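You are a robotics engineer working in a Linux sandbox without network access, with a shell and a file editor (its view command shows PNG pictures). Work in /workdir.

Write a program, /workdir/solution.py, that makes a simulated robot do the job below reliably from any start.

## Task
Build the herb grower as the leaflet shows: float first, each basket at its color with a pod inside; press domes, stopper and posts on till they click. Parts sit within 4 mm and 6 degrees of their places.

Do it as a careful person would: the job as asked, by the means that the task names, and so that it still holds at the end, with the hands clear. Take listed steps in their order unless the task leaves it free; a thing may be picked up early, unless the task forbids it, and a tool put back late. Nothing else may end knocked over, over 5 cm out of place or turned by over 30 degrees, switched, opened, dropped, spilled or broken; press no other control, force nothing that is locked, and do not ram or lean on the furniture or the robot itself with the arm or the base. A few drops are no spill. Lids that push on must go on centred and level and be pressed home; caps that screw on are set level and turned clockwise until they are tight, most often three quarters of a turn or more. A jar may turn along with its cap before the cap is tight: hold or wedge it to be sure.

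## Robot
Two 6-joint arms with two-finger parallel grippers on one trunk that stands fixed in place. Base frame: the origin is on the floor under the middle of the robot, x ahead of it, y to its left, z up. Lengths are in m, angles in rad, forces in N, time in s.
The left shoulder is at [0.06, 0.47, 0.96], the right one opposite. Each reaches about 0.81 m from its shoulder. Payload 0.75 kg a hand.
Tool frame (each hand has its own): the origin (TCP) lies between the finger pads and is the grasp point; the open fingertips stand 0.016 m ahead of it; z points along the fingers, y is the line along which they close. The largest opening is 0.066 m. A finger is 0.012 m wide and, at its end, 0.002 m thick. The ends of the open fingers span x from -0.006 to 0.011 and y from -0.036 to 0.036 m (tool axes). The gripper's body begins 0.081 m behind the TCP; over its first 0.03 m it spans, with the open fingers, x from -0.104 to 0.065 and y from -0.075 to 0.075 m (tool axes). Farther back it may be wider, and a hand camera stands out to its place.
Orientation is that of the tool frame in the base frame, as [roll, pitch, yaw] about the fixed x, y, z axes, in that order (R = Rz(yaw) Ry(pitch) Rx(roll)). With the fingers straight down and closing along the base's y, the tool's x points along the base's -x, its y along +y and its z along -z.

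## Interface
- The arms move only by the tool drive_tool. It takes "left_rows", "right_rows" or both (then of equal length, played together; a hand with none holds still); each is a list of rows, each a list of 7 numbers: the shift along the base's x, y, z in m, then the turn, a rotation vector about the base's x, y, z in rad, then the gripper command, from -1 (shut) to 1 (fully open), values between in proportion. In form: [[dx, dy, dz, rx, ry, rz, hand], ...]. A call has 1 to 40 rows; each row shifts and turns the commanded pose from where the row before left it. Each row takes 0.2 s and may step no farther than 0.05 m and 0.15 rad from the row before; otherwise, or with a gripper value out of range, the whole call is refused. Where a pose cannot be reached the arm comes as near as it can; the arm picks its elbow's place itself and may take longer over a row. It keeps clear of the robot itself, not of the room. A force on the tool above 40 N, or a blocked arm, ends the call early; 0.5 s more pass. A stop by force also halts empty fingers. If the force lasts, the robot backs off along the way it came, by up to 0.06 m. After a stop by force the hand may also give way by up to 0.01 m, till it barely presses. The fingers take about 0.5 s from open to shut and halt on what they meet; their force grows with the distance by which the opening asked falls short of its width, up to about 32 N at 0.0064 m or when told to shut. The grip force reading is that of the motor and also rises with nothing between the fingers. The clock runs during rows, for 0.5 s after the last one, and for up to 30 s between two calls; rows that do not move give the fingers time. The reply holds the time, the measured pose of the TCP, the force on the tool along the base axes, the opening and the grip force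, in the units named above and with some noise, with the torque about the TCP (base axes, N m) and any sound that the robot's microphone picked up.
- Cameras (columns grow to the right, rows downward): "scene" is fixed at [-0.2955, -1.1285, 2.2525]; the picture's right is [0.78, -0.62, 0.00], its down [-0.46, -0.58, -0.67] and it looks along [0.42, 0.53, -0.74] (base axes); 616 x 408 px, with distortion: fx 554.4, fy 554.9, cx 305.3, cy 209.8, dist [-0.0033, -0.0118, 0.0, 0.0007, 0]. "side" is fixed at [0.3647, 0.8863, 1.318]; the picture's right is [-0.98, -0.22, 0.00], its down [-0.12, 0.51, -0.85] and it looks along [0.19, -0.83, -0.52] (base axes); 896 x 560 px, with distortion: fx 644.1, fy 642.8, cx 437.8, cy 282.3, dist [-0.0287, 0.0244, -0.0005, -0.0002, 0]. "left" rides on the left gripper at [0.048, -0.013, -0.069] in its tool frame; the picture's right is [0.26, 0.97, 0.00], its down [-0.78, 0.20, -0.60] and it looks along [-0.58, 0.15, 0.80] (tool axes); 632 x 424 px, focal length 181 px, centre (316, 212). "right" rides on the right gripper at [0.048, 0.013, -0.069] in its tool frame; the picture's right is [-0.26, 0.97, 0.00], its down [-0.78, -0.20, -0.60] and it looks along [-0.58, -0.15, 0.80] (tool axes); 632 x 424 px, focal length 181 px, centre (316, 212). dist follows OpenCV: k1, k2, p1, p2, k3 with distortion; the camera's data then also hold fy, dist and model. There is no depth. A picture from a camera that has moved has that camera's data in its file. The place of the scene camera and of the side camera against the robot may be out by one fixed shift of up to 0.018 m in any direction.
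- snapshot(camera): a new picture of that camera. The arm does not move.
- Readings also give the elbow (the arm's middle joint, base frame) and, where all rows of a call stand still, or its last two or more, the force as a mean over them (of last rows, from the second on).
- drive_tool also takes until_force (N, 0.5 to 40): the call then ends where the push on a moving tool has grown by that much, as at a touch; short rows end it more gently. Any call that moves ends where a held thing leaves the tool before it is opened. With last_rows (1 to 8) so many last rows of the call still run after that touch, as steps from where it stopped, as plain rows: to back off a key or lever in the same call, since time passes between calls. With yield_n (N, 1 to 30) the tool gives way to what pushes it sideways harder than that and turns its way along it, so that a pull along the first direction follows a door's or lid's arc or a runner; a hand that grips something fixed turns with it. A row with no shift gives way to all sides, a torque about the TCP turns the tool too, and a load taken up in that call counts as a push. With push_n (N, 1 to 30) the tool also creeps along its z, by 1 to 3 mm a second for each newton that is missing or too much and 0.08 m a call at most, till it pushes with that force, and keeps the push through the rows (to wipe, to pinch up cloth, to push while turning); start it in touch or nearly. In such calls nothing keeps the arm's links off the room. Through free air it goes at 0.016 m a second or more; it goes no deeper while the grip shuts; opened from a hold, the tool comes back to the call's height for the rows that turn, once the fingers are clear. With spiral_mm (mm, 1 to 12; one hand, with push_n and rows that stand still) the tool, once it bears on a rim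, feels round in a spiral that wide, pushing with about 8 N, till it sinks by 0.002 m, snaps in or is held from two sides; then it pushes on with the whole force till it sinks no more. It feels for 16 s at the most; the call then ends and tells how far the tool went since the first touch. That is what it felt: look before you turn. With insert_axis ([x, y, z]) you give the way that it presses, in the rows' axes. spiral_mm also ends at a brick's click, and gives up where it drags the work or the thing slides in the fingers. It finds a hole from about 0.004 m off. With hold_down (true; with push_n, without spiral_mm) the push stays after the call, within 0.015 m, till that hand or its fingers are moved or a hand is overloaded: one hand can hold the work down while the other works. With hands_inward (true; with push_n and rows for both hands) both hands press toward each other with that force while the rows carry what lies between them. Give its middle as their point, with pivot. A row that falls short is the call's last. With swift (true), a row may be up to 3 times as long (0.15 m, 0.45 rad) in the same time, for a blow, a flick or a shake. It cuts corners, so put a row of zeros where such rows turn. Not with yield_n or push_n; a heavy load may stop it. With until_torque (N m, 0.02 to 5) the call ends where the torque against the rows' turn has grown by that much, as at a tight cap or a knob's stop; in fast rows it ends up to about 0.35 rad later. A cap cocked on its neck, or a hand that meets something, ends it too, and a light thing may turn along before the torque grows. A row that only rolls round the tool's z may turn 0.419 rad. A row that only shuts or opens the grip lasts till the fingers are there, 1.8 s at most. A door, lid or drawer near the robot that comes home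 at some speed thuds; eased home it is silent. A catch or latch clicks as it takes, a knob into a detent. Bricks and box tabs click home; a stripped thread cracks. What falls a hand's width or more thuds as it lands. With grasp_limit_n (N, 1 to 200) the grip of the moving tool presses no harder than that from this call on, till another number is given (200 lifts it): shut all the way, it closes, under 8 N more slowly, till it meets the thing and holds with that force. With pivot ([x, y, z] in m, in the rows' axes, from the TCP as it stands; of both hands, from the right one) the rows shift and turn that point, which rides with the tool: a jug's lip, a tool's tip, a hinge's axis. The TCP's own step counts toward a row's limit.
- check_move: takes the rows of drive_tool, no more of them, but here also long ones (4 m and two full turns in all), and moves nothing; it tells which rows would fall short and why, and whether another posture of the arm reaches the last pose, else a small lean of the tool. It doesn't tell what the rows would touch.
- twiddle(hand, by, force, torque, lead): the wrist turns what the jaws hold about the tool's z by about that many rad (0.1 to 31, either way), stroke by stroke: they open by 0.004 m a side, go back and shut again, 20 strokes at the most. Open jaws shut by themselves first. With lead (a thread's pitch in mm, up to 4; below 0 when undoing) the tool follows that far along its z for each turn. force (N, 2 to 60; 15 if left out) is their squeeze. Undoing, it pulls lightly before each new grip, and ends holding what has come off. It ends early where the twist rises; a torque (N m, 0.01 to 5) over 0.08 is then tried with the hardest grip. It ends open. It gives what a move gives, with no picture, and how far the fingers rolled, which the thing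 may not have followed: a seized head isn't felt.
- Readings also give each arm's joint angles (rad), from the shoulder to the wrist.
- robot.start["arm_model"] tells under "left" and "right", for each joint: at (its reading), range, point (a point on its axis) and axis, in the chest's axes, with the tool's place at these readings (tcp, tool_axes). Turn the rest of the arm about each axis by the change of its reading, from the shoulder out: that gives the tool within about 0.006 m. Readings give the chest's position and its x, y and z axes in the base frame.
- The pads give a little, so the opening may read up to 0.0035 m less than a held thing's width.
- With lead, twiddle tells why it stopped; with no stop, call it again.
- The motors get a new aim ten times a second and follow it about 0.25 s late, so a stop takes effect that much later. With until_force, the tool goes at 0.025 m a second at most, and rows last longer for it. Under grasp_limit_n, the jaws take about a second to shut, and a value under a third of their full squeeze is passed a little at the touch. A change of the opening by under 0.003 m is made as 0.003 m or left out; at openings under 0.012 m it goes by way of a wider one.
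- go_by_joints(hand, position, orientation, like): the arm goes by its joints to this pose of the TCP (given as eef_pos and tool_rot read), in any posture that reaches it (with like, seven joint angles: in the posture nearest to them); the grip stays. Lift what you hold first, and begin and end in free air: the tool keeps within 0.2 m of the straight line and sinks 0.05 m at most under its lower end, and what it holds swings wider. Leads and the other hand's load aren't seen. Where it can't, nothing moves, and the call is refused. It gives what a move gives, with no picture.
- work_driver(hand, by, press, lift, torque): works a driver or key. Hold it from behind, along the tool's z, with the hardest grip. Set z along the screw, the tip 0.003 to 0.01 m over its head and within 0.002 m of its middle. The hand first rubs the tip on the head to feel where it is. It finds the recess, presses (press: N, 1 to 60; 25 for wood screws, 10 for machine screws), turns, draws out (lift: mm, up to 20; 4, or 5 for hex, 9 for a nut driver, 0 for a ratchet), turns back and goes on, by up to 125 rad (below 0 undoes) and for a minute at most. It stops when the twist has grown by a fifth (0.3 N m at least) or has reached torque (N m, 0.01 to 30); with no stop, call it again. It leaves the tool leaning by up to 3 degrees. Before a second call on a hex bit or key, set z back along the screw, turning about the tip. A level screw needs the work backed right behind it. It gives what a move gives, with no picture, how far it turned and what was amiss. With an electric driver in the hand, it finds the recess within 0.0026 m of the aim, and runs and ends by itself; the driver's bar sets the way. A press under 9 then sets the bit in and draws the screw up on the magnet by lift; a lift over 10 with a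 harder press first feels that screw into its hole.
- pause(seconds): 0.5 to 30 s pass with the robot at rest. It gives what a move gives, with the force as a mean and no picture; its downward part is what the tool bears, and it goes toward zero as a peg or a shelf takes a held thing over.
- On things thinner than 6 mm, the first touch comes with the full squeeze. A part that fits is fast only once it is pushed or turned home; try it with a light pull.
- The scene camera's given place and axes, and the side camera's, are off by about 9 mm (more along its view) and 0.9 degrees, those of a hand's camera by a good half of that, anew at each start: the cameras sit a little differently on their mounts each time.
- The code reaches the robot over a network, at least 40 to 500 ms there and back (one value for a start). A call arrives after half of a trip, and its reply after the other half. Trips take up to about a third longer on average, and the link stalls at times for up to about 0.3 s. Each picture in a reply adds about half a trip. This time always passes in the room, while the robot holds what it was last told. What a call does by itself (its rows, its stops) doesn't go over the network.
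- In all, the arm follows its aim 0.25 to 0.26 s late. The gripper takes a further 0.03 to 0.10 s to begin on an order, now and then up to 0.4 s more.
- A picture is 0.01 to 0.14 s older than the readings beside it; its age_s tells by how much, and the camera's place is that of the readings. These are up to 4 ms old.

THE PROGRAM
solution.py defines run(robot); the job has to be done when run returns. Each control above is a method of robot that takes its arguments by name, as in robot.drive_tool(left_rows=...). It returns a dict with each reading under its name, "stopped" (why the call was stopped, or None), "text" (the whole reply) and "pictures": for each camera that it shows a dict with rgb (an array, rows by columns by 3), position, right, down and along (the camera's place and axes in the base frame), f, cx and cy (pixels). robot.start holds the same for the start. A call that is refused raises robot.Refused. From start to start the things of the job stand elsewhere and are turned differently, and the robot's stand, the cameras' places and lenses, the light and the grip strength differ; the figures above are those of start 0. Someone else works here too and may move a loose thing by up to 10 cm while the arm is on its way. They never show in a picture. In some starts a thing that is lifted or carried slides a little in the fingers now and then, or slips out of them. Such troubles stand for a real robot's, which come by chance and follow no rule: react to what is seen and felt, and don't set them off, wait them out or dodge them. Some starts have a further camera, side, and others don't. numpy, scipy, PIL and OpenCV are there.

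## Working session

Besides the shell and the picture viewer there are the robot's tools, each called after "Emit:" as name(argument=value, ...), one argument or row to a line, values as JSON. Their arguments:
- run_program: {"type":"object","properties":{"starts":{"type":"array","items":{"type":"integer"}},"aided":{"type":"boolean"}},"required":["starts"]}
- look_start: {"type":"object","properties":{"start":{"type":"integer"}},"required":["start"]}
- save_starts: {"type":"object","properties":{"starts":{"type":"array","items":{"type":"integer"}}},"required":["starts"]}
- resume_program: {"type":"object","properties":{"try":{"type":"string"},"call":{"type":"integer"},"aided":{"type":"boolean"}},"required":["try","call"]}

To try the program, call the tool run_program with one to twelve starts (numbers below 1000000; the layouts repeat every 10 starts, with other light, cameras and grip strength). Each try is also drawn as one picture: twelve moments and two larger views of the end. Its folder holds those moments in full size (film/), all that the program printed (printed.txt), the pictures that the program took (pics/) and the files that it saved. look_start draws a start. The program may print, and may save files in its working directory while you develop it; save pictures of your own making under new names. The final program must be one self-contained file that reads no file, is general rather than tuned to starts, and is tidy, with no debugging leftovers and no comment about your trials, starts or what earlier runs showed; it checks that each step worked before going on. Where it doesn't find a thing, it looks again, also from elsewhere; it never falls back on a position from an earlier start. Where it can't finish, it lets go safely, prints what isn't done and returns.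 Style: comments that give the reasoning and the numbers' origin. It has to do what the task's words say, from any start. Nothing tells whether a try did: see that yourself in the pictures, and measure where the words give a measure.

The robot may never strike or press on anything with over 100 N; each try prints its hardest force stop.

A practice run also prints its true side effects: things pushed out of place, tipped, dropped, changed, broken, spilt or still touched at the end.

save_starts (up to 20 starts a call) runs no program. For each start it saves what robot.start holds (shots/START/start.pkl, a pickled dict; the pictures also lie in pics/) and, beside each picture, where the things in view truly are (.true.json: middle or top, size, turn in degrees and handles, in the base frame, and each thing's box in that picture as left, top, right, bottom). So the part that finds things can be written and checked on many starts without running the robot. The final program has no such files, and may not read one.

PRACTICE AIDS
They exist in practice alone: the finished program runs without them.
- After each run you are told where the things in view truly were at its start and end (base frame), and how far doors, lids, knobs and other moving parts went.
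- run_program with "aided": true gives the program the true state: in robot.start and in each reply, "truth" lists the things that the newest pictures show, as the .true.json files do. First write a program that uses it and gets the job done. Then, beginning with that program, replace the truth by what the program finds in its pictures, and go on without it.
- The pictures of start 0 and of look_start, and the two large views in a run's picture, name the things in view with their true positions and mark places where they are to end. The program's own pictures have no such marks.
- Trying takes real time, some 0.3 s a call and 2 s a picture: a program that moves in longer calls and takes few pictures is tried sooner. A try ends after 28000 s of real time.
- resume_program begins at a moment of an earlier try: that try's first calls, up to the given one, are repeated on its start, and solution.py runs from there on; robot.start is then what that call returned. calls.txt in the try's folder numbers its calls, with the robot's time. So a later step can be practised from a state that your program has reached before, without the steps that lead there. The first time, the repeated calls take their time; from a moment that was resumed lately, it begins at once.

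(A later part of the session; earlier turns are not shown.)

```bash
cd /workdir; cat src/g_plan.py src/h_eyes.py
```

```text
# ---------------------------------------------------------------- planning

LIFT = 0.055                # a straight lift that frees any part from its rack, cup or socket
CARRY = 0.8                 # the cost of one more pick and place; a tilt of 40 degrees costs 1
SEAT_COUNTS = 2.5           # a tilt weighs more at the seat, where a millimetre matters


def strain(arm, T):
    """How awkward tool poses are for the arm, the lift from them included; infinite out of reach."""
    near = norm(T[..., :3, 3] - HAND * T[..., :3, 2] - arm.shoulder) < norm(UPPER_ARM) + FOREARM
    slack = np.zeros(near.shape)
    slack[near] = np.minimum(arm.slack(arm.ik(T[near])), arm.slack(arm.ik(shifted(T[near], LIFT * UP))))
    tilt = np.arccos(np.clip(-T[..., 2, 2], -1, 1))
    return np.where(slack > 0, (tilt / (40 * DEG)) ** 2 + 4 * np.maximum(0.15 - slack, 0), np.inf)


def tool_poses(shape, poses, grasps):
    """The tool's pose for each pose of a thing, each grasp, and each turn that leaves the thing the same."""
    turns = pose(R=turn(2, HEADINGS if shape.round else [0.0]))
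    return np.asarray(poses)[:, None, None] @ (turns @ np.array([grasp.pose for grasp in grasps])[:, None])


class Move:
    """A pick or a placing: the arm, its grasp, the tool's pose, and the cost of the whole route."""

    def __init__(self, arm, grasp, tool, cost, last):
        self.arm, self.grasp, self.tool, self.cost, self.last = arm, grasp, tool, cost, last


class Planner:
    """Neither arm reaches everything, and a grasp that suits a lying part does not suit its seat. So a
    part may be set down on the way and taken anew, also by the other arm."""

    def __init__(self, room, arms):
        self.room, self.arms = room, arms

    def on_table(self, points, margin):
        """The table is sure to be under the trays and between them."""
        trays = [thing for thing in self.room.things if thing.shape in (SMALL_TRAY, LARGE_TRAY)]
        sides = ConvexHull(np.vstack([carry(tray.pose, tray.shape.skin)[:, :2] for tray in trays])).equations
        return (points[..., :2] @ sides[:, :2].T + sides[:, 2]).max(-1) < -margin

    def rests(self, thing):
        """Free, level places for a thing, standing and, unless it stands already, lying."""
        shape, room = thing.shape, self.room
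        spots = grid((0.25, -0.6), (0.75, 0.6), room.table, 0.016).reshape(-1, 3)
        spots = spots[self.on_table(spots, 0.005)]
        ways = [] if shape is POST else [(0, 0, 1)]             # a post would topple off its pin
        if lean_of(thing.pose) > 30 * DEG or shape is POST:
            ways += [(lean, yaw, 9) for lean, _ in shape.rests[1:2] if lean < 2 for yaw in HEADINGS[::3]]
        if not shape.round:
            ways = [(0, yaw, 9) for yaw in HEADINGS[::2]]
        poses = []
        for lean, yaw, every in ways:
            skin = carry(shape.resting(0 * UP, lean, yaw), shape.skin[::len(shape.skin) // 40 + 1])
            foot = spots[::every, None] + (skin + 8 * MM * unit(skin * [1, 1, 0])) * [1, 1, 0]
            on_tray = room.distance(foot + 4 * MM * UP, [thing], table=False) < 0
            level = spots[::every] + 8 * MM * UP * on_tray[:, :1]
            raised = level[:, None] + np.maximum(skin, [-1, -1, 12 * MM])
            free = (on_tray.all(1) | ~on_tray.any(1)) & (room.distance(raised, [thing]).min(1) > 10 * MM)
            poses += [shape.resting(spot, lean, yaw) for spot in level[free]]
        return poses

    def crowding(self, arm, T, opening, thing):
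        """How near the open hand comes to other things at tool poses and on its way down to them.
        The fingertips are meant to end close above the support, so they need room only higher up."""
        heights, wanted = np.array([2, 6, 20, LIFT / MM]) * MM, np.array([1, 8, 12, 12]) * MM
        clearance = self.room.clearance(arm, arm.ik(shifted(T[:, None], heights[:, None] * UP)), opening, [thing])
        return np.where(clearance.min(1) > -2.5 * MM, 1.5 * np.maximum(1 - clearance / wanted, 0).max(1), np.inf)

    def next_move(self, thing, goal):
        """The first move of the cheapest route to the goal, or with no goal to any rest: the pick, or
        if the thing is in a hand, the placing."""
        holder = next((arm for arm in self.arms if arm.held is thing), None)
        grasps = thing.shape.grasps + ([Grasp(inverse(holder.hold), 0, holder.took.grasp.opening)] if holder else [])
        poses = [thing.pose, thing.pose if goal is None else goal] + self.rests(thing)
        tools = tool_poses(thing.shape, poses, grasps)
        # Costs by place, arm, grasp and turn.
        costs = np.stack([strain(arm, tools) for arm in self.arms], 1) + np.array([grasp.cost for grasp in grasps])[:, None]
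        costs[1] *= np.inf if goal is None else SEAT_COUNTS
        costs[0] += 0.4 * np.array([not thing.seen_by(arm) for arm in self.arms])[:, None, None]
        costs[np.isnan(costs)] = np.inf
        checked = np.zeros(costs.shape[:3], bool)
        if holder:
            own = self.arms.index(holder), -1
            placing = costs[(slice(None), *own)].copy()
            costs[0], costs[:, :, -1], checked[0] = np.inf, np.inf, True
            costs[(slice(None), *own)], costs[(0, *own)] = placing, 0
        # Telling what the hand would touch is slow, so it is done only along the best route so far.
        while True:
            route, total = cheapest(costs.min(-1) + 0.15 * ~checked, goal is None)
            if not route:
                raise Trouble(f"no arm can take the {thing.name} to its place")
            todo = [step for step in route if not checked[step]]
            if not todo:
                n, a, k = step = route[1 if holder else 0]
                return Move(self.arms[a], grasps[k], tools[n, k, costs[step].argmin()], total, route[1][0] == 1)
            for n, a, k in todo:
                some = np.isfinite(costs[n, a, k])
                costs[n, a, k, some] += self.crowding(self.arms[a], tools[n, k, some], grasps[k].opening, thing)
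                checked[n, a, k] = True

    def improvise(self, thing):
        """A pick for a round thing that no usual grasp gets at, by a random search that narrows down on
        the best. The fingers may stand askew to its axis, since they square it as they close."""
        arm = min(self.arms, key=lambda arm: norm(arm.shoulder - thing.middle))
        outward = np.arctan2(*(thing.middle - arm.shoulder)[1::-1]) / DEG
        # A height on the axis, where that lies in the tool frame, heading, tilt, roll, and the opening.
        low = np.array([5, -4, -6, 9, outward - 60, 0, -100, 20])
        high = np.array([thing.shape.height / MM - 4, 6, 6, 16, outward + 60, 65, 100, 66])
        chance = np.random.default_rng(0)
        x = chance.uniform(low, high, (20000, 8))
        for narrowing in 0.08 * 0.85 ** np.arange(14):
            x[:, 7] = np.round(x[:, 7] / 3) * 3
            R = tool_axes(x[:, 4] * DEG, x[:, 5] * DEG) @ turn(2, x[:, 6] * DEG)
            T = pose(carry(thing.pose, x[:, :1] * MM * UP) - (R @ x[:, 1:4, None])[..., 0] * MM, R)
            skew, awkward = np.abs(R[:, :, 1] @ thing.pose[:3, 2]), strain(arm, T)
            room = np.full(len(x), -np.inf)
            for opening in np.unique(x[:, 7]):
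                some = np.isfinite(awkward) & (skew < 0.45) & (x[:, 7] == opening)
                if some.any():
                    room[some] = np.min([self.room.clearance(arm, arm.ik(shifted(T[some], height * UP)), opening * MM)
                                         for height in (0.5 * MM, 20 * MM)], axis=0) / MM
            best = np.argsort(awkward + 3 * skew + 0.3 * x[:, 3] - np.minimum(room, 5))[:60]
            T, room, opening = T[best[0]], room[best[0]], x[best[0], 7] * MM
            x = np.vstack([x[best], np.repeat(x[best], 25, 0) + chance.normal(size=(1500, 8)) * (high - low) * narrowing])
            x = np.clip(x, low, high)
        say('improvise', thing.name, x[0].round(0), round(room, 1))  #dev
        if room < -2:
            raise Trouble(f"no hand can get at the {thing.name}")
        return Move(arm, Grasp(inverse(thing.pose) @ T, None, opening), T, 10, False)

    def pick(self, thing, goal):
        try:
            return self.next_move(thing, goal)
        except Trouble:
            if not thing.shape.round:
                raise
            return self.improvise(thing)

    def pushing(self, thing):
        """The handiest way to press on a thing."""
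        pushes = thing.shape.pushes
        tools = tool_poses(thing.shape, [thing.pose], pushes)[0]
        costs = np.array([strain(arm, tools) + 0.1 * norm(arm.tcp - thing.middle) for arm in self.arms])
        for arm, own in zip(self.arms, costs):
            some = np.isfinite(own)
            if some.any():
                own[some] += (self.crowding(arm, tools[some], pushes[0].opening, thing)
                              + 0.03 * np.abs(arm.ik(tools[some]) - arm.q).max(-1))
        a, k, n = np.unravel_index(costs.argmin(), costs.shape)
        if np.isinf(costs[a, k, n]):
            raise Trouble(f"no hand can press on the {thing.name}")
        return Move(self.arms[a], pushes[k], tools[k, n], costs[a, k, n], True)

    def better_place(self, trough, loads):
        """Where to drag the trough so that the long parts, which stay in one hand, reach it with little
        tilt (the small ones lie between these). Loads are such parts, each with its seat's pose in the
        trough's frame. None if the trough stands well."""
        steps = np.array([(x, y, 0, 0, 0, yaw) for yaw in np.arange(-60, 61, 15) * DEG
                          for x, y, _ in grid((-0.16, -0.16), (0.161, 0.161), 0, 0.02).reshape(-1, 3)])
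        effort = 15 * norm(steps[:, :3]) + 1.5 * np.abs(steps[:, 5])
        steps, effort = steps[np.argsort(effort)], np.sort(effort)
        # It needs room all along its way; overhanging the trays' line by 5 cm it still stands safely.
        foot = trough.shape.skin[trough.shape.skin[:, 2] < 5 * MM][::2]
        keep = self.on_table(carry(nudged(trough.pose, steps), foot[::4]), -0.05).all(1)
        for share in (1, 0.75, 0.5, 0.25):
            way = carry(nudged(trough.pose, share * steps[keep]), foot)
            keep[keep] = self.room.distance(way, self.room.work, table=False).min(1) > 0.012 * share
        keep[0] = True
        places, worst = nudged(trough.pose, steps[keep]), 0
        for thing, seat in loads:
            grasps = [grasp for grasp in thing.shape.grasps if grasp.pose[2, 2] < -0.45]
            tools = tool_poses(thing.shape, [thing.pose, *places @ seat], grasps)
            costs = [strain(arm, tools).min(-1) + [grasp.cost for grasp in grasps] for arm in self.arms]
            worst = np.maximum(worst, np.min([(cost[0] + SEAT_COUNTS * cost[1:]).min(-1) for cost in costs], axis=0))
        best = np.argmin(worst + effort[keep])
        say('pull? worst', worst[0], worst[best], steps[keep][best] * [1000, 1000, 0, 0, 0, 1 / DEG])  #dev
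        return places[best] if worst[0] > 3 and best > 0 else None

    def wall_pinch(self, trough, goal):
        """Where to take the trough to drag it to a goal. Pulled at r and moving by v it turns by
        (r x v) / k^2, where k is about 85 mm, the mean reach of its foot; that should be the turn wanted."""
        tools = tool_poses(TROUGH, [trough.pose, goal], TROUGH.grasps)[:, :, 0]
        step, k = gap(trough.pose, goal), 0.085
        astray = np.cross(tools[0, :, :3, 3] - trough.middle, step[:3])[:, 2] - k ** 2 * step[5]
        costs = np.array([strain(arm, tools).sum(0) for arm in self.arms]) + 30 * np.abs(astray) / np.hypot(norm(step[:3]), k * step[5])
        for arm, own in zip(self.arms, costs):
            own[np.abs(np.diff(arm.ik(tools), axis=0)).max((0, 2)) > 2] = np.inf        # the wrist would have to unwind
            some = np.isfinite(own)
            if some.any():
                own[some] += self.crowding(arm, tools[0, some], TROUGH.grasps[0].opening, trough)
        a, g = np.unravel_index(costs.argmin(), costs.shape)
        if np.isinf(costs[a, g]):
            raise Trouble("no hand reaches the trough")
        say('pinch', self.arms[a].name, costs[a, g], astray[g] / k ** 2 / DEG, TROUGH.grasps[g].pose[:3, 3] * 1000)  #dev
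        return Move(self.arms[a], TROUGH.grasps[g], tools[0, g], costs[a, g], False)


def cheapest(costs, anywhere):
    """The cheapest route from place 0 to place 1 (or anywhere else) with up to five picks, as the
    (place, arm, grasp) of each pick and placing, and its cost."""
    flat = costs.reshape(len(costs), -1)
    left = np.where((np.arange(len(flat)) == 1) | anywhere, 0, np.inf)
    for _ in range(5):
        left[0] = np.inf
        after = flat + left[:, None]
        before = flat + after.min(0) + CARRY
        left = np.minimum(left, before.min(1))
    route, n = [], 0
    while np.isfinite(left[0]) and left[n] > 0:
        hold = before[n].argmin()
        route += [(m, *np.unravel_index(hold, costs.shape[1:])) for m in (n, after[:, hold].argmin())]
        n = route[-1][0]
    return route, left[0]


# ---------------------------------------------------------------- looking

# Tool poses that show the whole work place, 6 cm above the tallest part, and that turn the hand
# enough to calibrate the arm: x, y (m), heading and tilt (degrees).
SURVEY = {"left": [(.50, .45, 0, 10), (.53, .47, -60, 5), (.57, .48, -110, 15), (.48, .37, -160, -15), (.56, .37, 65, 15),
                   (.51, .40, -20, 30), (.52, .29, -80, 25), (.45, .18, -35, 25), (.44, .13, 35, 10), (.50, .25, -130, 10)],
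          "right": [(.49, -.31, 0, 10), (.55, -.33, 75, 15), (.52, -.25, 130, 5), (.45, -.30, 170, -20), (.55, -.35, 20, 35),
                    (.51, -.28, -50, 10), (.49, -.19, 40, 25), (.42, -.12, -15, 15), (.47, -.13, 105, 15), (.42, -.08, 55, 40)]}
SURVEY_HEIGHT = {"left": 1.0, "right": 0.98}
WORK_PLACE = (0.3, -0.6), (0.88, 0.76)
FOUND = 0.28                # a thing that is there scores about 0.5, a bare place at most 0.15
PADS = np.array([1, 0, 11]) * MM        # where the fingertips bear on a thing, in the tool frame


def levelled(thing):
    """The thing's pose without a lean that is too slight to be real."""
    if lean_of(thing.pose) > 6 * DEG or thing.shape is LEAFLET:
        return thing.pose
    R = turn(2, heading_of(thing.pose))
    return pose(thing.middle - R @ thing.shape.middle, R)


class Eyes:
    """Keeps the room's picture of the things true."""

    def __init__(self, room, arms):
        self.room, self.arms, self.surveys = room, arms, 0

    def park(self, arm):
        home = pose([0.28, 0.56 * arm.side, 1.08], tool_axes(0.3 * arm.side, 0))
        if norm(arm.tcp - home[:3, 3]) > 0.05:
            self.room.travel(arm, home)

    def use(self, arm):
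        """Only one arm is over the table at a time."""
        for other in self.arms:
            if other is not arm:
                self.park(other)

    def survey(self):
        """Pictures of the whole work place; each survey looks from other sides than the one before."""
        views, swivel = [], (0, 25, -25)[self.surveys % 3]
        self.surveys += 1
        for arm in self.arms:
            self.use(arm)
            for x, y, heading, tilt in SURVEY[arm.name]:
                T = pose([x, y, SURVEY_HEIGHT[arm.name]], tool_axes((heading + swivel) * DEG, tilt * DEG))
                if arm.slack(arm.ik(T)) > 0 and self.room.clearance(arm, arm.ik(T), arm.opening, loaded=True) > 0.02:
                    self.room.travel(arm, T)
                    views.append(arm.look())
        return views

    def locate(self, alike, poses, views):
        """Gives things of one kind the best of these poses, once fitted. Returns those that got none."""
        missing = list(alike)
        others = [thing for thing in self.room.things if thing not in alike]
        for score, edges, paint, trial in ranked(alike[0], poses, views, others):
            taken = any(norm(trial.middle - thing.middle) < 0.02 for thing in alike if thing not in missing)
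            if missing and score > FOUND and not taken:
                thing = missing.pop(0)
                say('locate', thing.name, edges, paint, 'lean', lean_of(trial.pose) / DEG, trial.middle * 1000, '' if thing.pose is None else (trial.middle - thing.middle) * 1000)  #dev
                self.put(thing, levelled(trial))
            elif missing and not taken: say('  weak', trial.name, edges, paint, trial.middle * 1000)  #dev
        return missing

    def put(self, thing, T):
        """The trough, and once it is on the deck, stand for all that is mounted."""
        if thing in self.room.work and thing is self.anchor:
            self.room.move_work(thing.pose, T)
        thing.pose = T
        if thing not in self.room.things:
            self.room.things.append(thing)

    @property
    def anchor(self):
        return next((thing for thing in self.room.work if thing.shape is DECK), self.room.work[0])

    def candidates(self, thing, views, low, high, places):
        """Poses that a thing's paint suggests: on the table or a tray, or on the deck once that is on."""
        levels = [self.room.table]
        if thing.shape is DECK and thing in self.room.work:
            levels = [self.room.table + RIM * MM - DECK.rests[0][1]]
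        elif self.room.work and self.anchor.shape is DECK and thing.shape.round:
            if (np.abs(self.anchor.middle[:2] - np.add(low, high) / 2) < np.subtract(high, low) / 2 + 0.1).all():
                levels.append(self.room.table + (RIM + 3) * MM)
        return [T for level in levels if thing.paints for T in guesses(thing, views, level, low, high, places)]

    def looks(self, arm, thing, distance, count):
        self.use(arm)
        views = []
        for _ in range(count):
            views.append(self.room.look_at(arm, thing.middle, distance + 0.5 * thing.shape.radius, views))
        return views

    def inspect(self, thing, arm):
        """Finds out from two sides how a thing lies. If it has gone, it is looked for in the 10 cm
        around, then everywhere."""
        thing.views, work = [], self.room.work
        for reach, distance, count in ((0.02, 0.17, 2), (0.13, 0.27, 3), (None, 0, 0)):
            views = self.looks(arm, thing, distance, count) if reach else self.survey()
            if count == 2 and thing is not self.anchor and self.anchor.distance(thing.middle[None], 1)[0] < 0.04:
                self.follow_work(views)
            spot = thing.middle[:2]
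            area = (spot - reach - thing.shape.radius, spot + reach + thing.shape.radius) if reach else WORK_PLACE
            missing = self.locate([thing], [thing.pose] + self.candidates(thing, views, *area, 2), views)
            for view in views: note('inspect', view, [thing], self.room)  #dev
            if missing:
                continue
            if count != 2:
                views = self.looks(arm, thing, 0.17, 2)
                self.confirm(thing, views, 3, 3, 3 * (lean_of(thing.pose) > 0))
            thing.views = views
            for other in self.room.things:
                if other is not thing and other.shape.round and other not in work + [arm.held]:
                    if norm(other.middle - thing.middle) < 0.12:
                        self.confirm(other, views, 2.5, 2)
            return
        raise Trouble(f"the {thing.name} is nowhere to be seen")

    def measure(self, thing, arm):
        """Makes the pose of a mounted part exact."""
        views = self.looks(arm, thing, 0.17, 2)
        self.follow_work(views)
        self.confirm(thing, views, 1.5, 1, 1.5)
        for view in views: note('measure', view, [thing], self.room)  #dev
        thing.views = views

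    def confirm(self, thing, views, shift, height, lean=None):
        """Whether a thing is where it was, or None if the pictures show too little of that place. If it
        is, its pose is made exact. Shift, height (mm) and lean (degrees) say how far off it may be;
        unless told otherwise, a level thing stays level."""
        trial, views = thing.at(thing.pose), showing(thing, views)
        others = [other for other in self.room.things if other is not thing]
        if sum(len(view.edges(thing, others)[0]) for view in views) < (20 if thing.shape.round else 35):
            say('confirm', thing.name, 'hidden')  #dev
            return None
        lean = 2 * (lean_of(thing.pose) > 1 * DEG) if lean is None else lean
        edges = fit(trial, views, spread(trial, shift, height, lean, 2 if thing.shape.round else 1), others)
        paint = likeness(trial, views, others) if thing.shape.round else 0.2
        say('confirm', thing.name, edges, paint, (trial.middle - thing.middle) * 1000, gap(thing.pose, trial.pose)[3:] / DEG)  #dev
        if edges * (paint + 0.2) < 0.7 * FOUND:
            return False
        self.put(thing, trial.pose)
        return True

    def follow_work(self, views):
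        """Keeps track of the trough and all that is on it."""
        if self.confirm(self.anchor, views, 2.5, 1.5) is False:
            self.anchor.views = []
            note('work gone', views[-1], [self.anchor], self.room)  #dev
            raise Trouble("the trough is not where it was")

    def in_hand(self, arm, view):
        """Measures how the held thing sits. The pads fix it across; along them it may have slid or swung.
        One picture tells little of its distance, so the way it was taken counts till it clearly changed."""
        thing, R, pads = arm.held, view.tool[:3, :3], place(view.tool, PADS)
        others, results = [other for other in self.room.things if other is not thing], []
        down = -UP - R[:, 1] * (R[:, 1] @ -UP)
        step = min(10 * MM / thing.shape.radius, 11 * DEG)
        loose = 1 if thing.shape.round and arm.took.grasp.width else 2.5
        for slide, swing in itertools.product((0, 5 * MM, 10 * MM), np.array([0, 1, -1, 2, -2, 3.5, -3.5]) * step):
            T = view.tool @ pose(PADS) @ pose(R=turn(1, swing)) @ pose(-PADS) @ arm.first_hold
            trial = thing.at(shifted(T, slide * down))
            S = np.zeros((6, 7))
            S[:3, :3], S[3:, 3:6] = loose * R * [1 * MM, 0.4 * MM, 1 * MM], loose * R * [1 * DEG, (3.5 if results else 2) * DEG, 1 * DEG]
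            S[:3, 3:6], S[:3, 6] = np.cross(S[3:, 3:6].T, trial.pose[:3, 3] - pads).T, down * (2.5 if results else 1) * MM
            edges, paint = fit(trial, [view], S, others, shake=0.15 * MM), likeness(trial, [view], others)
            results.append((edges * (paint + 0.2) * (1 if results else 1.25), edges, paint, trial))
            if len(results) == 1 and edges > 0.8:
                break
        score, edges, paint, trial = best = max(results, key=lambda result: result[0])
        hold = inverse(view.tool) @ trial.pose
        say('in hand', thing.name, [r[3] for r in results].index(trial), edges, paint, 'first', results[0][1], results[0][2], (place(hold @ inverse(arm.first_hold), PADS) - PADS) * 1000, gap(arm.first_hold, hold)[3:] / DEG, 'w', arm.opening * 1000)  #dev
        if score > 0.6 * FOUND:
            arm.hold, thing.pose = hold, arm.tool @ hold
            if best is not results[0] or not thing.shape.round:
                arm.first_hold = hold

    def label_colours(self, deck, views, colours):
        """The colours in the order of the deck's labels."""
        patch = np.array([(x, y, PLATE) for x in range(-20, 21, 4) for y in (-10, -8, 8, 10)])
        points = np.array([carry(deck.pose, (patch + [*label, 0]) * MM) for label in LABELS])
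        share = {colour: votes(showing(deck, views)[:6], [colour], points).mean(1) for colour in colours}
        say('labels', {c: np.round(s * 100) for c, s in share.items()})  #dev
        return max(itertools.permutations(colours), key=lambda order: sum(share[c][k] for k, c in enumerate(order)))
```

```bash
cd /workdir; cat src/i_hands.py src/j_job.py src/dev_log.py
```

```text
# ---------------------------------------------------------------- handling

# Where a part is tried in turn, in mm beside the measured seat: along the camera's line of sight,
# where pictures tell least, and across it. Aim and move together scatter by about 1 mm.
ASIDE = [(0, 0), (0, 0), (1.5, 0), (-1.5, 0), (0, 1.5), (0, -1.5), (0, 0), (2.8, 0), (-2.8, 0),
         (1.4, 1.4), (-1.4, -1.4), (1.4, -1.4), (-1.4, 1.4)]


class Seat:
    """Where a part belongs: a point (mm) of the things that bear it. On its way the part first meets them
    at the height depth; it is in if it stops less than slack above its place. A part that fingers cannot
    follow is let go above its place and slides the rest."""

    def __init__(self, name, bases, point, depth, slack, clicks=False, slides=0):
        self.name, self.bases, self.point = name, bases, np.array(point) * MM
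        self.depth, self.slack, self.clicks, self.slides = depth * MM, slack * MM, clicks, slides * MM

    @property
    def pose(self):
        points = [place(base.pose, self.point) for base in self.bases]
        along = points[-1] - points[0] if len(points) > 1 else self.bases[0].pose[:3, 0]
        return pose(np.mean(points, 0), turn(2, np.arctan2(along[1], along[0])))

    @property
    def release(self):
        return shifted(self.pose, self.slides * UP)

    def holds(self, thing):
        off = thing.middle - place(self.pose, thing.shape.middle)
        if norm(off) < 0.03: say('seated?', thing.name, off * 1000, lean_of(thing.pose) / DEG)  #dev
        return norm(off[:2]) < 5 * MM and -5 * MM < off[2] < self.slack * (1 if self.clicks else 0.7) and lean_of(thing.pose) < 8 * DEG


def squared(hold):
    """A round thing's pose in the tool frame after the pads have centred it and turned it square to them."""
    axis = hold[:3, 2]
    pinched = hold[:3, 3] + axis * ((PADS - hold[:3, 3]) @ axis)
    return pose(pinched * [1, 0, 1], spin(np.cross(axis, unit(axis * [1, 0, 1])))) @ pose(-pinched) @ hold


def aim(arm, goal, near):
    """The tool's pose that puts the held thing at a goal; a round thing keeps the turn it has near there."""
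    R = (near @ arm.hold)[:3, :3]
    if arm.held.shape.round:
        goal = pose(goal[:3, 3], spin(np.cross(R[:, 2], goal[:3, 2])) @ R)
    return goal @ inverse(arm.hold)


class Hands:
    def __init__(self, room, eyes):
        self.room, self.eyes = room, eyes

    def rise(self, arm, height=LIFT):
        """Straight up, as far as the arm reaches."""
        path = arm.line(shifted(arm.tool, height * UP))
        path = path[np.cumprod(arm.slack(path) > min(0, arm.slack(arm.q)) - 0.04) > 0]
        return arm.follow(path, pace=0.012, free=False) if len(path) else None

    def take(self, thing, move):
        """Checks from above that the thing is still there, goes down and shuts the fingers on it."""
        arm, grasp = move.arm, move.grasp
        self.eyes.use(arm)
        arm.grip = 2 * grasp.opening / FULL_OPENING - 1
        self.room.travel(arm, shifted(move.tool, LIFT * UP))
        planned, view, thing.views = thing.pose, arm.look(), []
        there = self.eyes.confirm(thing, [view], 2, 0.8)
        note('hover', view, [thing], self.room)  #dev
        if there is False:
            raise Trouble(f"the {thing.name} is not where it was")
        move.tool = target = thing.pose @ inverse(planned) @ move.tool
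        arm.settle(shifted(target, min(LIFT, (thing.shape.radius + thing.middle[2] + 0.018 - target[2, 3])) * UP))
        stop = arm.follow(arm.line(target), pace=0.01, free=False)
        # Near the end of its reach any call, the one that shuts the fingers too, may shift the hand by millimetres.
        for within in np.array([1.8, 2, 2.2, 2.5, 3, 3.5]) * MM:
            say('down', gap(arm.tool, target) * 1000, 'tilt', np.degrees(np.arccos(-target[2, 2])))  #dev
            if stop or norm(target[:3, 3] - arm.tcp) > 9 * MM:
                break
            if norm(target[:3, 3] - arm.tcp) < within:
                arm.shut(thing.shape.squeeze)
                say('shut', thing.name, arm.opening * 1000, (grasp.width or 0) * 1000, arm.reply[arm.name + '_grip_force'], gap(arm.tool, target) * 1000)  #dev
                # The pads give by up to 3.5 mm.
                if arm.opening < 2 * MM or grasp.width and not -5 * MM < arm.opening - grasp.width < 4 * MM:
                    break
                if abs(target[2, 3] - arm.tcp[2]) < within + 1 * MM:
                    hold = inverse(arm.tool) @ thing.pose
                    return squared(hold) if thing.shape.round else hold
                arm.set_opening(grasp.opening)
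            stop = arm.follow(arm.line(target), pace=0.004, free=False)
        arm.set_opening(grasp.opening)
        self.rise(arm)
        raise Trouble(f"the fingers did not close well on the {thing.name}")

    def pick(self, thing, move):
        arm = move.arm
        arm.hold = arm.first_hold = self.take(thing, move)
        arm.held, arm.took = thing, move
        self.rise(arm)
        self.look_at_hand(arm)

    def look_at_hand(self, arm):
        if arm.opening < 2 * MM:
            raise Trouble(f"the {arm.held.name} has slipped out")
        view = arm.look()
        self.eyes.in_hand(arm, view)
        note('held', view, [arm.held], self.room)  #dev
        return view

    def let_go(self, arm):
        arm.ease()
        thing, arm.held = arm.held, None
        arm.set_opening(max(arm.took.grasp.opening, arm.opening + 8 * MM))
        self.rise(arm)
        return thing

    def drag(self, trough, move, goal):
        arm = move.arm
        hold = self.take(trough, move)
        arm.follow(arm.line(goal @ inverse(trough.pose) @ arm.tool), pace=0.006, free=False)
        dragged = arm.tool @ hold
        self.eyes.put(trough, pose([*dragged[:2, 3], trough.pose[2, 3]], turn(2, heading_of(dragged))))
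        arm.set_opening(move.grasp.opening)
        self.rise(arm)

    def sink(self, arm, target, heights, short):
        """Lowers the tool to one height over the target after the other, till it stays behind: it has
        touched then, with about 0.7 N for each millimetre. short tells how high it still is."""
        for height in heights:
            stop = arm.follow(arm.line(shifted(target, height * UP)), pace=0.004, free=False)
            say('lower', height * 1000, short() * 1000, gap(target, arm.tool) * 1000, arm.reply[arm.name + '_wrist_force'])  #dev
            if stop or short() > height + (3.5 if height > 0 else 2) * MM:
                break

    def set_down(self, arm, tool, hold):
        """Puts the held thing where that tool pose and hold would have it, to be taken anew."""
        goal = tool @ hold
        self.room.travel(arm, shifted(tool, (0.03 if arm.held.shape.round else LIFT) * UP))
        self.look_at_hand(arm)
        target = aim(arm, goal, tool)
        arm.settle(shifted(target, 0.022 * UP), tries=1)
        self.sink(arm, target, np.array([3, -2.5, -6, -10]) * MM, lambda: arm.tcp[2] - target[2, 3])
        say('set down', gap(target, arm.tool) * 1000, goal[:3, 3] * 1000)  #dev
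        thing = self.let_go(arm)
        thing.pose = shifted(goal, (thing.pose[:3, 3] - goal[:3, 3]) * [1, 1, 0])
        view = arm.look()
        if self.eyes.confirm(thing, [view], 2.5, 1) and lean_of(goal) < 1 * DEG:
            thing.views = [view]
        note('set down', view, [thing], self.room)  #dev

    def put_back(self, arm):
        self.set_down(arm, arm.took.tool, inverse(arm.took.grasp.pose))

    def vantage(self, arm, tool, seat, earlier):
        """A pose near the seat from which the held thing and the fingers hide little of it, and which
        differs from the earlier ones."""
        shifts = np.array([r * turn(2, heading)[:, 0] + (seat.depth + height) * UP for r, height in (
            (0.02, 0.02), (0.04, 0.02), (0.07, 0.03), (0.1, 0.06)) for heading in HEADINGS[::2]] + [(seat.depth + 0.02) * UP])
        T = shifted(tool, shifts)
        score = (100 * np.minimum(self.room.clearance(arm, arm.ik(T), arm.opening, loaded=True) - 0.01, 0)
                 + 100 * np.minimum(arm.slack(arm.ik(T)), 0) - 8 * norm(shifts[:, :2]))
        entry, rest = seat.release[:3, 3] + seat.depth * UP, [thing for thing in self.room.work if thing is not arm.held]
        near = 0.02 if arm.held.shape.round else 0.15
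        for k in np.flatnonzero(score > score.max() - 3):
            view, shown = arm.imagine(T[k]), 0
            for base in seat.bases if arm.held.shape is not LAMP else [self.eyes.anchor]:
                points = view.edges(base, rest + [arm.held.at(T[k] @ arm.hold)])[0]
                shown += (1 / (1 + (norm(points - entry) / near) ** 4)).sum()
            score[k] += np.log(1 + shown) - 0.4 * sum(norm(view.eye - other.eye) < 0.02 for other in earlier)
        return T[score.argmax()]

    def line_up(self, arm, seat):
        """Measures the held thing and its seat in one picture, so that the camera's errors drop out."""
        view = self.look_at_hand(arm)
        self.eyes.follow_work([view])
        for base in seat.bases:
            if base is not self.eyes.anchor and arm.held.shape.round:
                self.eyes.confirm(base, [view], 1.2, 0.5)
        note('line up', view, [arm.held, self.eyes.anchor] + seat.bases, self.room)  #dev
        return view

    def insert(self, move, seat):
        """Lowers the held part into its seat. If it lands on the rim, it is lifted and tried a little aside."""
        arm, tool, views = move.arm, move.tool, []
        thing, clicks = arm.held, arm.clicks
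        for aside in ASIDE:
            self.room.travel(arm, self.vantage(arm, tool, seat, views))
            views.append(self.line_up(arm, seat))
            tool = aim(arm, seat.release, tool)
            across = unit(tool[:3, 1] * [1, 1, 0])
            target = shifted(tool, (aside[0] * np.cross(across, UP) + aside[1] * across) * MM)
            above = shifted(target, (seat.depth + 6 * MM) * UP)
            self.room.travel(arm, above)
            arm.settle(above, within=0.7 * MM)
            say('above', aside, gap(target, arm.tool) * 1000, 'tilt', np.degrees(np.arccos(-target[2, 2])))  #dev
            if self.lower(arm, target, seat) or arm.clicks > clicks:
                break
            self.rise(arm, max(5 * MM, above[2, 3] + 5 * MM - arm.tcp[2]))
        else:
            self.put_back(arm)
            raise Trouble(f"the {thing.name} does not go in")
        thing.clicked = arm.clicks > clicks
        self.let_go(arm)
        thing.pose = shifted(seat.pose, (thing.pose[:3, 3] - seat.pose[:3, 3]) * [1, 1, 0] * thing.shape.round)
        if seat.clicks:
            self.room.work.append(thing)

    def lower(self, arm, target, seat):
        """Whether the part went in."""
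        shape, goal = arm.held.shape, target @ arm.hold
        # A long part that catches with one end tips, so both ends count.
        ends = np.array([[-1, 0, 0], [1, 0, 0]]) * shape.box[1, 0] * (not shape.round)

        def short():
            return (carry(arm.tool @ arm.hold, ends) - carry(goal, ends))[:, 2].max()

        first = seat.depth - 6 * MM
        heights = np.linspace(first, -3 * MM, int((first + 3 * MM) / (10 * MM)) + 2)
        self.sink(arm, target, [first, 0] if seat.slides else [*heights, -6 * MM], short)
        if not shape.round and short() < seat.slack:
            self.look_at_hand(arm)
        # Through the grip alone a part takes about 0.4 of the squeeze before the fingers slide.
        if seat.clicks and short() < seat.slack + 2 * MM:
            self.bear(arm, arm.hold[:3, 3], np.arange(4.5, 0.45 * shape.squeeze, 4.5))
        say('short', short() * 1000)  #dev
        return short() < seat.slack

    def bear(self, arm, at, forces):
        """Presses harder and harder till it clicks."""
        over, clicks = arm.tool, arm.clicks
        for force in forces:
            stop = arm.press(over, force, at)
            say('press', force, gap(over, arm.tool) * 1000, arm.reply[arm.name + '_wrist_force'], arm.opening * 1000)  #dev
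            if stop or arm.clicks > clicks or norm(arm.tcp - over[:3, 3]) > 10 * MM:
                break
        arm.ease()

    def push_home(self, thing, move):
        """Presses from above on a part that sits in its seat but has not clicked."""
        arm, pin, clicks = move.arm, move.grasp.width > 0, move.arm.clicks
        self.eyes.use(arm)
        arm.grip = 2 * move.grasp.opening / FULL_OPENING - 1
        self.room.travel(arm, shifted(move.tool, 0.035 * UP))
        planned, view = thing.pose, arm.look()
        self.eyes.follow_work([view])
        if pin:
            self.eyes.confirm(thing, [view], 1.5, 2, 1.5)
        note('push', view, [thing, self.eyes.anchor], self.room)  #dev
        target = thing.pose @ inverse(planned) @ move.tool
        arm.settle(shifted(target, (0.024 if pin else 0.012) * UP))
        if pin:
            arm.follow(arm.line(shifted(target, 7 * MM * UP)), pace=0.006, free=False)
            arm.shut(6)
        self.sink(arm, target, np.array([2, -3, -6]) * MM, lambda: arm.tcp[2] - target[2, 3])
        if arm.tcp[2] > target[2, 3] - 4 * MM and arm.clicks == clicks:
            self.bear(arm, place(inverse(target), thing.pose[:3, 3] + (target[2, 3] - 0.016 - thing.pose[2, 3]) * UP), np.arange(6, 40, 5))
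        thing.clicked = arm.clicks > clicks
        say('pushed', thing.name, thing.clicked, gap(target, arm.tool) * 1000)  #dev
        if pin:
            arm.set_opening(move.grasp.opening)
        self.rise(arm, 0.035)


# ---------------------------------------------------------------- the job

COLOURS = ("green", "purple", "yellow", "red")


class Job:
    def __init__(self, robot):
        self.arms = [Arm(robot, "left"), Arm(robot, "right")]
        self.room = Room()
        self.eyes, self.planner = Eyes(self.room, self.arms), Planner(self.room, self.arms)
        self.hands = Hands(self.room, self.eyes)
        self.trough, self.deck = Thing("trough", TROUGH, ["white"]), Thing("deck", DECK, ["bamboo"])
        self.lamp, self.float = Thing("lamp bar", LAMP, ["white"]), Thing("float", FLOAT, ["cork", "orange"])
        self.stopper = Thing("stopper", STOPPER, ["blue"])
        self.baskets = [Thing(f"{colour} basket", BASKET, [colour]) for colour in COLOURS]
        self.pods = [Thing("pod", POD, ["peat"]) for _ in COLOURS]
        self.domes = [Thing("dome", DOME, ["clear"]) for _ in COLOURS]
        self.posts = [Thing("post", POST) for _ in SOCKETS]
        self.trays = [Thing("small tray", SMALL_TRAY, ["grey", "clear"]), Thing("large tray", LARGE_TRAY, ["grey", "clear", "bamboo"])]
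        self.leaflet = Thing("leaflet", LEAFLET, ["white"])
        self.left_to_do, self.drags = ["everything"], 0

    def take_stock(self):
        """Calibrates the arms and finds all things, the large and plain ones first."""
        eyes, room, views = self.eyes, self.room, []
        for arm in self.arms:
            self.hands.rise(arm, max(1.04 - arm.tcp[2], 0.005))
        kinds = [[thing] for thing in (self.leaflet, self.trough, self.deck, self.lamp, *self.baskets, self.float, self.stopper)]
        kinds += [self.pods, self.domes, self.trays[:1], self.trays[1:], self.posts]
        for _ in range(3):
            views += eyes.survey()
            calibrate(self.arms, views)
            say('calibrated', [arm.errors * 1000 for arm in self.arms])  #dev
            for arm in self.arms:
                arm.white = white_of([view for view in views if view.arm is arm])
            for k, alike in enumerate(kinds):
                kinds[k] = alike and eyes.locate(alike, self.places_for(alike, views), views)
            if not any(kinds):
                break
        else:
            raise Trouble("these are nowhere to be seen: " + ", ".join(thing.name for alike in kinds for thing in alike))
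        room.table, room.work = np.mean([tray.pose[2, 3] for tray in self.trays]), [self.trough]
        # The lamp bar looks the same either way round; it is taken to lie as the deck beside it does.
        if self.lamp.pose[:3, 0] @ self.deck.pose[:3, 0] < 0:
            self.lamp.pose = self.lamp.pose @ pose(R=turn(2, np.pi))
        order = eyes.label_colours(self.deck, views, COLOURS)
        self.baskets = [self.baskets[COLOURS.index(colour)] for colour in order]
        note('stock', views[-1], [], room)  #dev

    def places_for(self, alike, views):
        """The large tray is mostly covered and the posts have no colour, so what they are next to leads to them."""
        shape, tray = alike[0].shape, self.trays[1]
        if shape is LEAFLET:
            return leaflet_guesses(views, self.room.table)
        if shape is POST:
            return [] if tray.pose is None else [tray.pose @ pose(np.array([*socket, 8]) * MM) for socket in SOCKETS]
        if shape is LARGE_TRAY:
            return [] if self.deck.pose is None else [self.deck.pose @ pose([0, -0.062, -0.020])]
        return self.eyes.candidates(alike[0], views, *WORK_PLACE, len(alike) + 2)

    def stages(self):
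        """The leaflet's steps: for each seat the parts that fit it."""
        trough, deck = [self.trough], [self.deck]
        ears = [Seat("post", trough, (x, 0, EAR_TOP - POST_PIN), POST_PIN, 10, clicks=True) for x in (-EAR_X, EAR_X)]
        return [[(Seat("float", trough, (*STEM_HOLE, FLOOR), 34, 7), [self.float])],
                [(Seat("deck", trough, (0, 0, RIM), 28, 3.2), deck)],
                [(Seat(basket.name, deck, (*hole, PLATE - FLANGE), FLANGE, 6), [basket])
                 for basket, hole in zip(self.baskets, BASKET_HOLES)],
                [(Seat(f"pod in the {basket.name}", [basket], (0, 0, 3), 33, 7, slides=22), self.pods) for basket in self.baskets],
                [(Seat(f"dome on the {basket.name}", [basket], (0, 0, COLLAR), 12, 7.5, clicks=True), self.domes)
                 for basket in self.baskets],
                [(Seat("stopper", deck, (*FILL_HOLE, PLATE - PLUG), PLUG, 5.5, clicks=True), [self.stopper])],
                [(ear, self.posts) for ear in ears],
                [(Seat("lamp bar", self.posts, (0, 0, POST_SHOULDER), 16.5, 5), [self.lamp])]]

    def nearest_arm(self, thing):
        return min(self.arms, key=lambda arm: norm(arm.shoulder - thing.middle) + 0.3 * norm(arm.tcp - thing.middle))

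    def place_trough(self):
        """Drags the trough nearer if the deck, a post or the lamp bar would hardly reach it."""
        pin = EAR_TOP - POST_PIN
        loads = [(self.deck, (0, 0, RIM)), (self.lamp, (0, 0, pin + POST_SHOULDER))]
        loads += [(post, (x, 0, pin)) for post, x in zip(self.posts, (-EAR_X, EAR_X))]
        while not self.trough.views:
            self.eyes.inspect(self.trough, self.nearest_arm(self.trough))
            goal = self.planner.better_place(self.trough, [(thing, pose(np.array(point) * MM)) for thing, point in loads])
            if goal is not None and self.drags < 4:
                self.drags += 1
                self.hands.drag(self.trough, self.planner.wall_pinch(self.trough, goal), goal)

    def recover(self):
        """After a mishap: notes what has left the hand."""
        for arm in self.arms:
            if arm.held:
                arm.ease()
                if arm.opening < 2 * MM:
                    thing, arm.held = arm.held, None
                    thing.pose = thing.shape.resting(thing.middle * [1, 1, 0] + self.room.table * UP)
                    self.hands.rise(arm, 0.03)

    def advance(self, thing, seat):
        """One step of the part's way to its seat."""
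        holder = next((arm for arm in self.arms if arm.held is thing), None)
        anchor = self.eyes.anchor
        if holder and not anchor.views and not thing.shape.round:
            self.hands.put_back(holder)         # a long part hides too much to search with it in hand
        elif not anchor.views and anchor is self.trough and not holder:
            self.place_trough()
        elif not anchor.views:
            self.eyes.inspect(anchor, holder or self.nearest_arm(anchor))
        elif holder:
            move = self.planner.next_move(thing, seat.release)
            say('place', thing.name, move.arm.name, move.last, move.cost)  #dev
            self.hands.insert(move, seat) if move.last else self.hands.set_down(holder, move.tool, holder.hold)
        elif not thing.views:
            self.eyes.inspect(thing, self.nearest_arm(thing))
        elif seat.holds(thing):
            self.room.work.append(thing)
        else:
            move = self.planner.pick(thing, seat.release)
            say('pick', thing.name, move.arm.name, move.cost)  #dev
            # A long part will hide its seat, so that is measured first.
            unseen = [base for base in seat.bases if move.last and not thing.shape.round and not base.seen_by(move.arm)]
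            if unseen:
                (self.eyes.inspect if unseen[0] is anchor else self.eyes.measure)(unseen[0], move.arm)
            elif not thing.seen_by(move.arm):
                self.eyes.inspect(thing, move.arm)
            else:
                self.hands.pick(thing, move)

    def secure(self, thing):
        """A part that has clicked is home. If it will not, pictures have to tell how it sits."""
        if not self.eyes.anchor.views:
            self.eyes.inspect(self.eyes.anchor, self.nearest_arm(thing))
        self.hands.push_home(thing, self.planner.pushing(thing))
        if not thing.clicked:
            self.room.work.remove(thing)
            thing.views = []
            raise Trouble(f"the {thing.name} does not click")

    def mount(self, thing, seat):
        steps = iter(range(60))
        for patience in reversed(range(6)):
            try:
                while thing not in self.room.work:
                    if next(steps, None) is None:
                        raise Trouble(f"the {thing.name} does not get to its place")
                    self.advance(thing, seat)
                if seat.clicks and not thing.clicked:
                    self.secure(thing)
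                return
            except Trouble as trouble:
                say('TROUBLE', trouble)  #dev
                self.recover()
                if not patience:
                    raise

    def build(self):
        self.take_stock()
        stages = self.stages()
        stages = [stages[k] for k in globals().get('ONLY', range(8))]  #dev
        self.left_to_do = [seat.name for stage in stages for seat, _ in stage]
        for stage in stages:
            while stage:
                # Standing parts go first and near ones before far ones: that makes room round the others.
                seat, thing = min(((seat, thing) for seat, parts in stage for thing in parts if thing not in self.room.work),
                                  key=lambda pair: (lean_of(pair[1].pose) > 0.5) + norm(self.nearest_arm(pair[1]).shoulder - pair[1].middle))
                say('=====', seat.name)  #dev
                if thing.shape is LAMP and (self.posts[1].middle - self.posts[0].middle) @ self.trough.pose[:3, 0] < 0:
                    self.posts.reverse()
                self.mount(thing, seat)
                stage[:] = [entry for entry in stage if entry[0] is not seat]
                self.left_to_do.remove(seat.name)

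    def clear_away(self):
        for arm in sorted(self.arms, key=lambda arm: not arm.held):
            try:
                if arm.held:
                    self.hands.put_back(arm)
                self.eyes.park(arm)
            except Trouble as trouble:
                print(f"The {arm.name} hand stays where it is: {trouble}.")


def run(robot):
    robot = Log(robot)  #dev
    job = Job(robot)
    try:
        job.build()
    except Trouble as trouble:
        print(f"Stopped because {trouble}. Not done: {', '.join(job.left_to_do)}.")
    job.clear_away()


import pickle as _pickle, time as _time
np.set_printoptions(precision=1,suppress=True,linewidth=220)
_D={}
def say(*a):
    if 'out' not in _D: _D['out']=open('out.txt','w')
    print(f"{_D.get('t',0):.0f}",*[round(float(x),2) if isinstance(x,(float,np.floating)) else x for x in a],file=_D['out'],flush=True)
def note(tag,view,things,room):
    if 'notes' not in _D: _D['notes']=open('notes.pkl','wb')
    say(f'  [{_D["pics"]}]',tag)
    _pickle.dump(dict(tag=tag,pic=_D['pics'],t=_D['t'],errors=view.arm.errors,white=view.arm.white,read=view.read,things=[(t.name,t.pose) for t in things],room=[(t.name,t.pose) for t in room.things],table=room.table),_D['notes']); _D['notes'].flush()
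class Log:
    def __init__(s,robot):
        s.r=robot; s.start=robot.start; s.Refused=robot.Refused; s.f=open('log.pkl','wb'); s.n=0; s.put('start',{},robot.start); _D['pics']=-1
    def put(s,name,kw,r):
        r=dict(r); r['pictures']={c:{k:v for k,v in p.items() if k!='rgb'} for c,p in r.get('pictures',{}).items()}; r['wall']=_time.time(); r['cpu']=_time.process_time()
        _pickle.dump((name,kw,r),s.f); s.f.flush(); _D['t']=r.get('time_s',_D.get('t',0))
        if name=='snapshot': _D['pics']+=1
        extra=[l for l in r.get('text','').split('\n') if name not in('start','snapshot') and l and not l.startswith(('time_s','left_','right_','chest','left joints allow','right joints allow','stops so far'))]
        if extra: say('   !',s.n,' | '.join(extra)[:300])
    def __getattr__(s,name):
        def f(**kw):
            r=getattr(s.r,name)(**kw); s.n+=1; s.put(name,kw,r); return r
        return f
```

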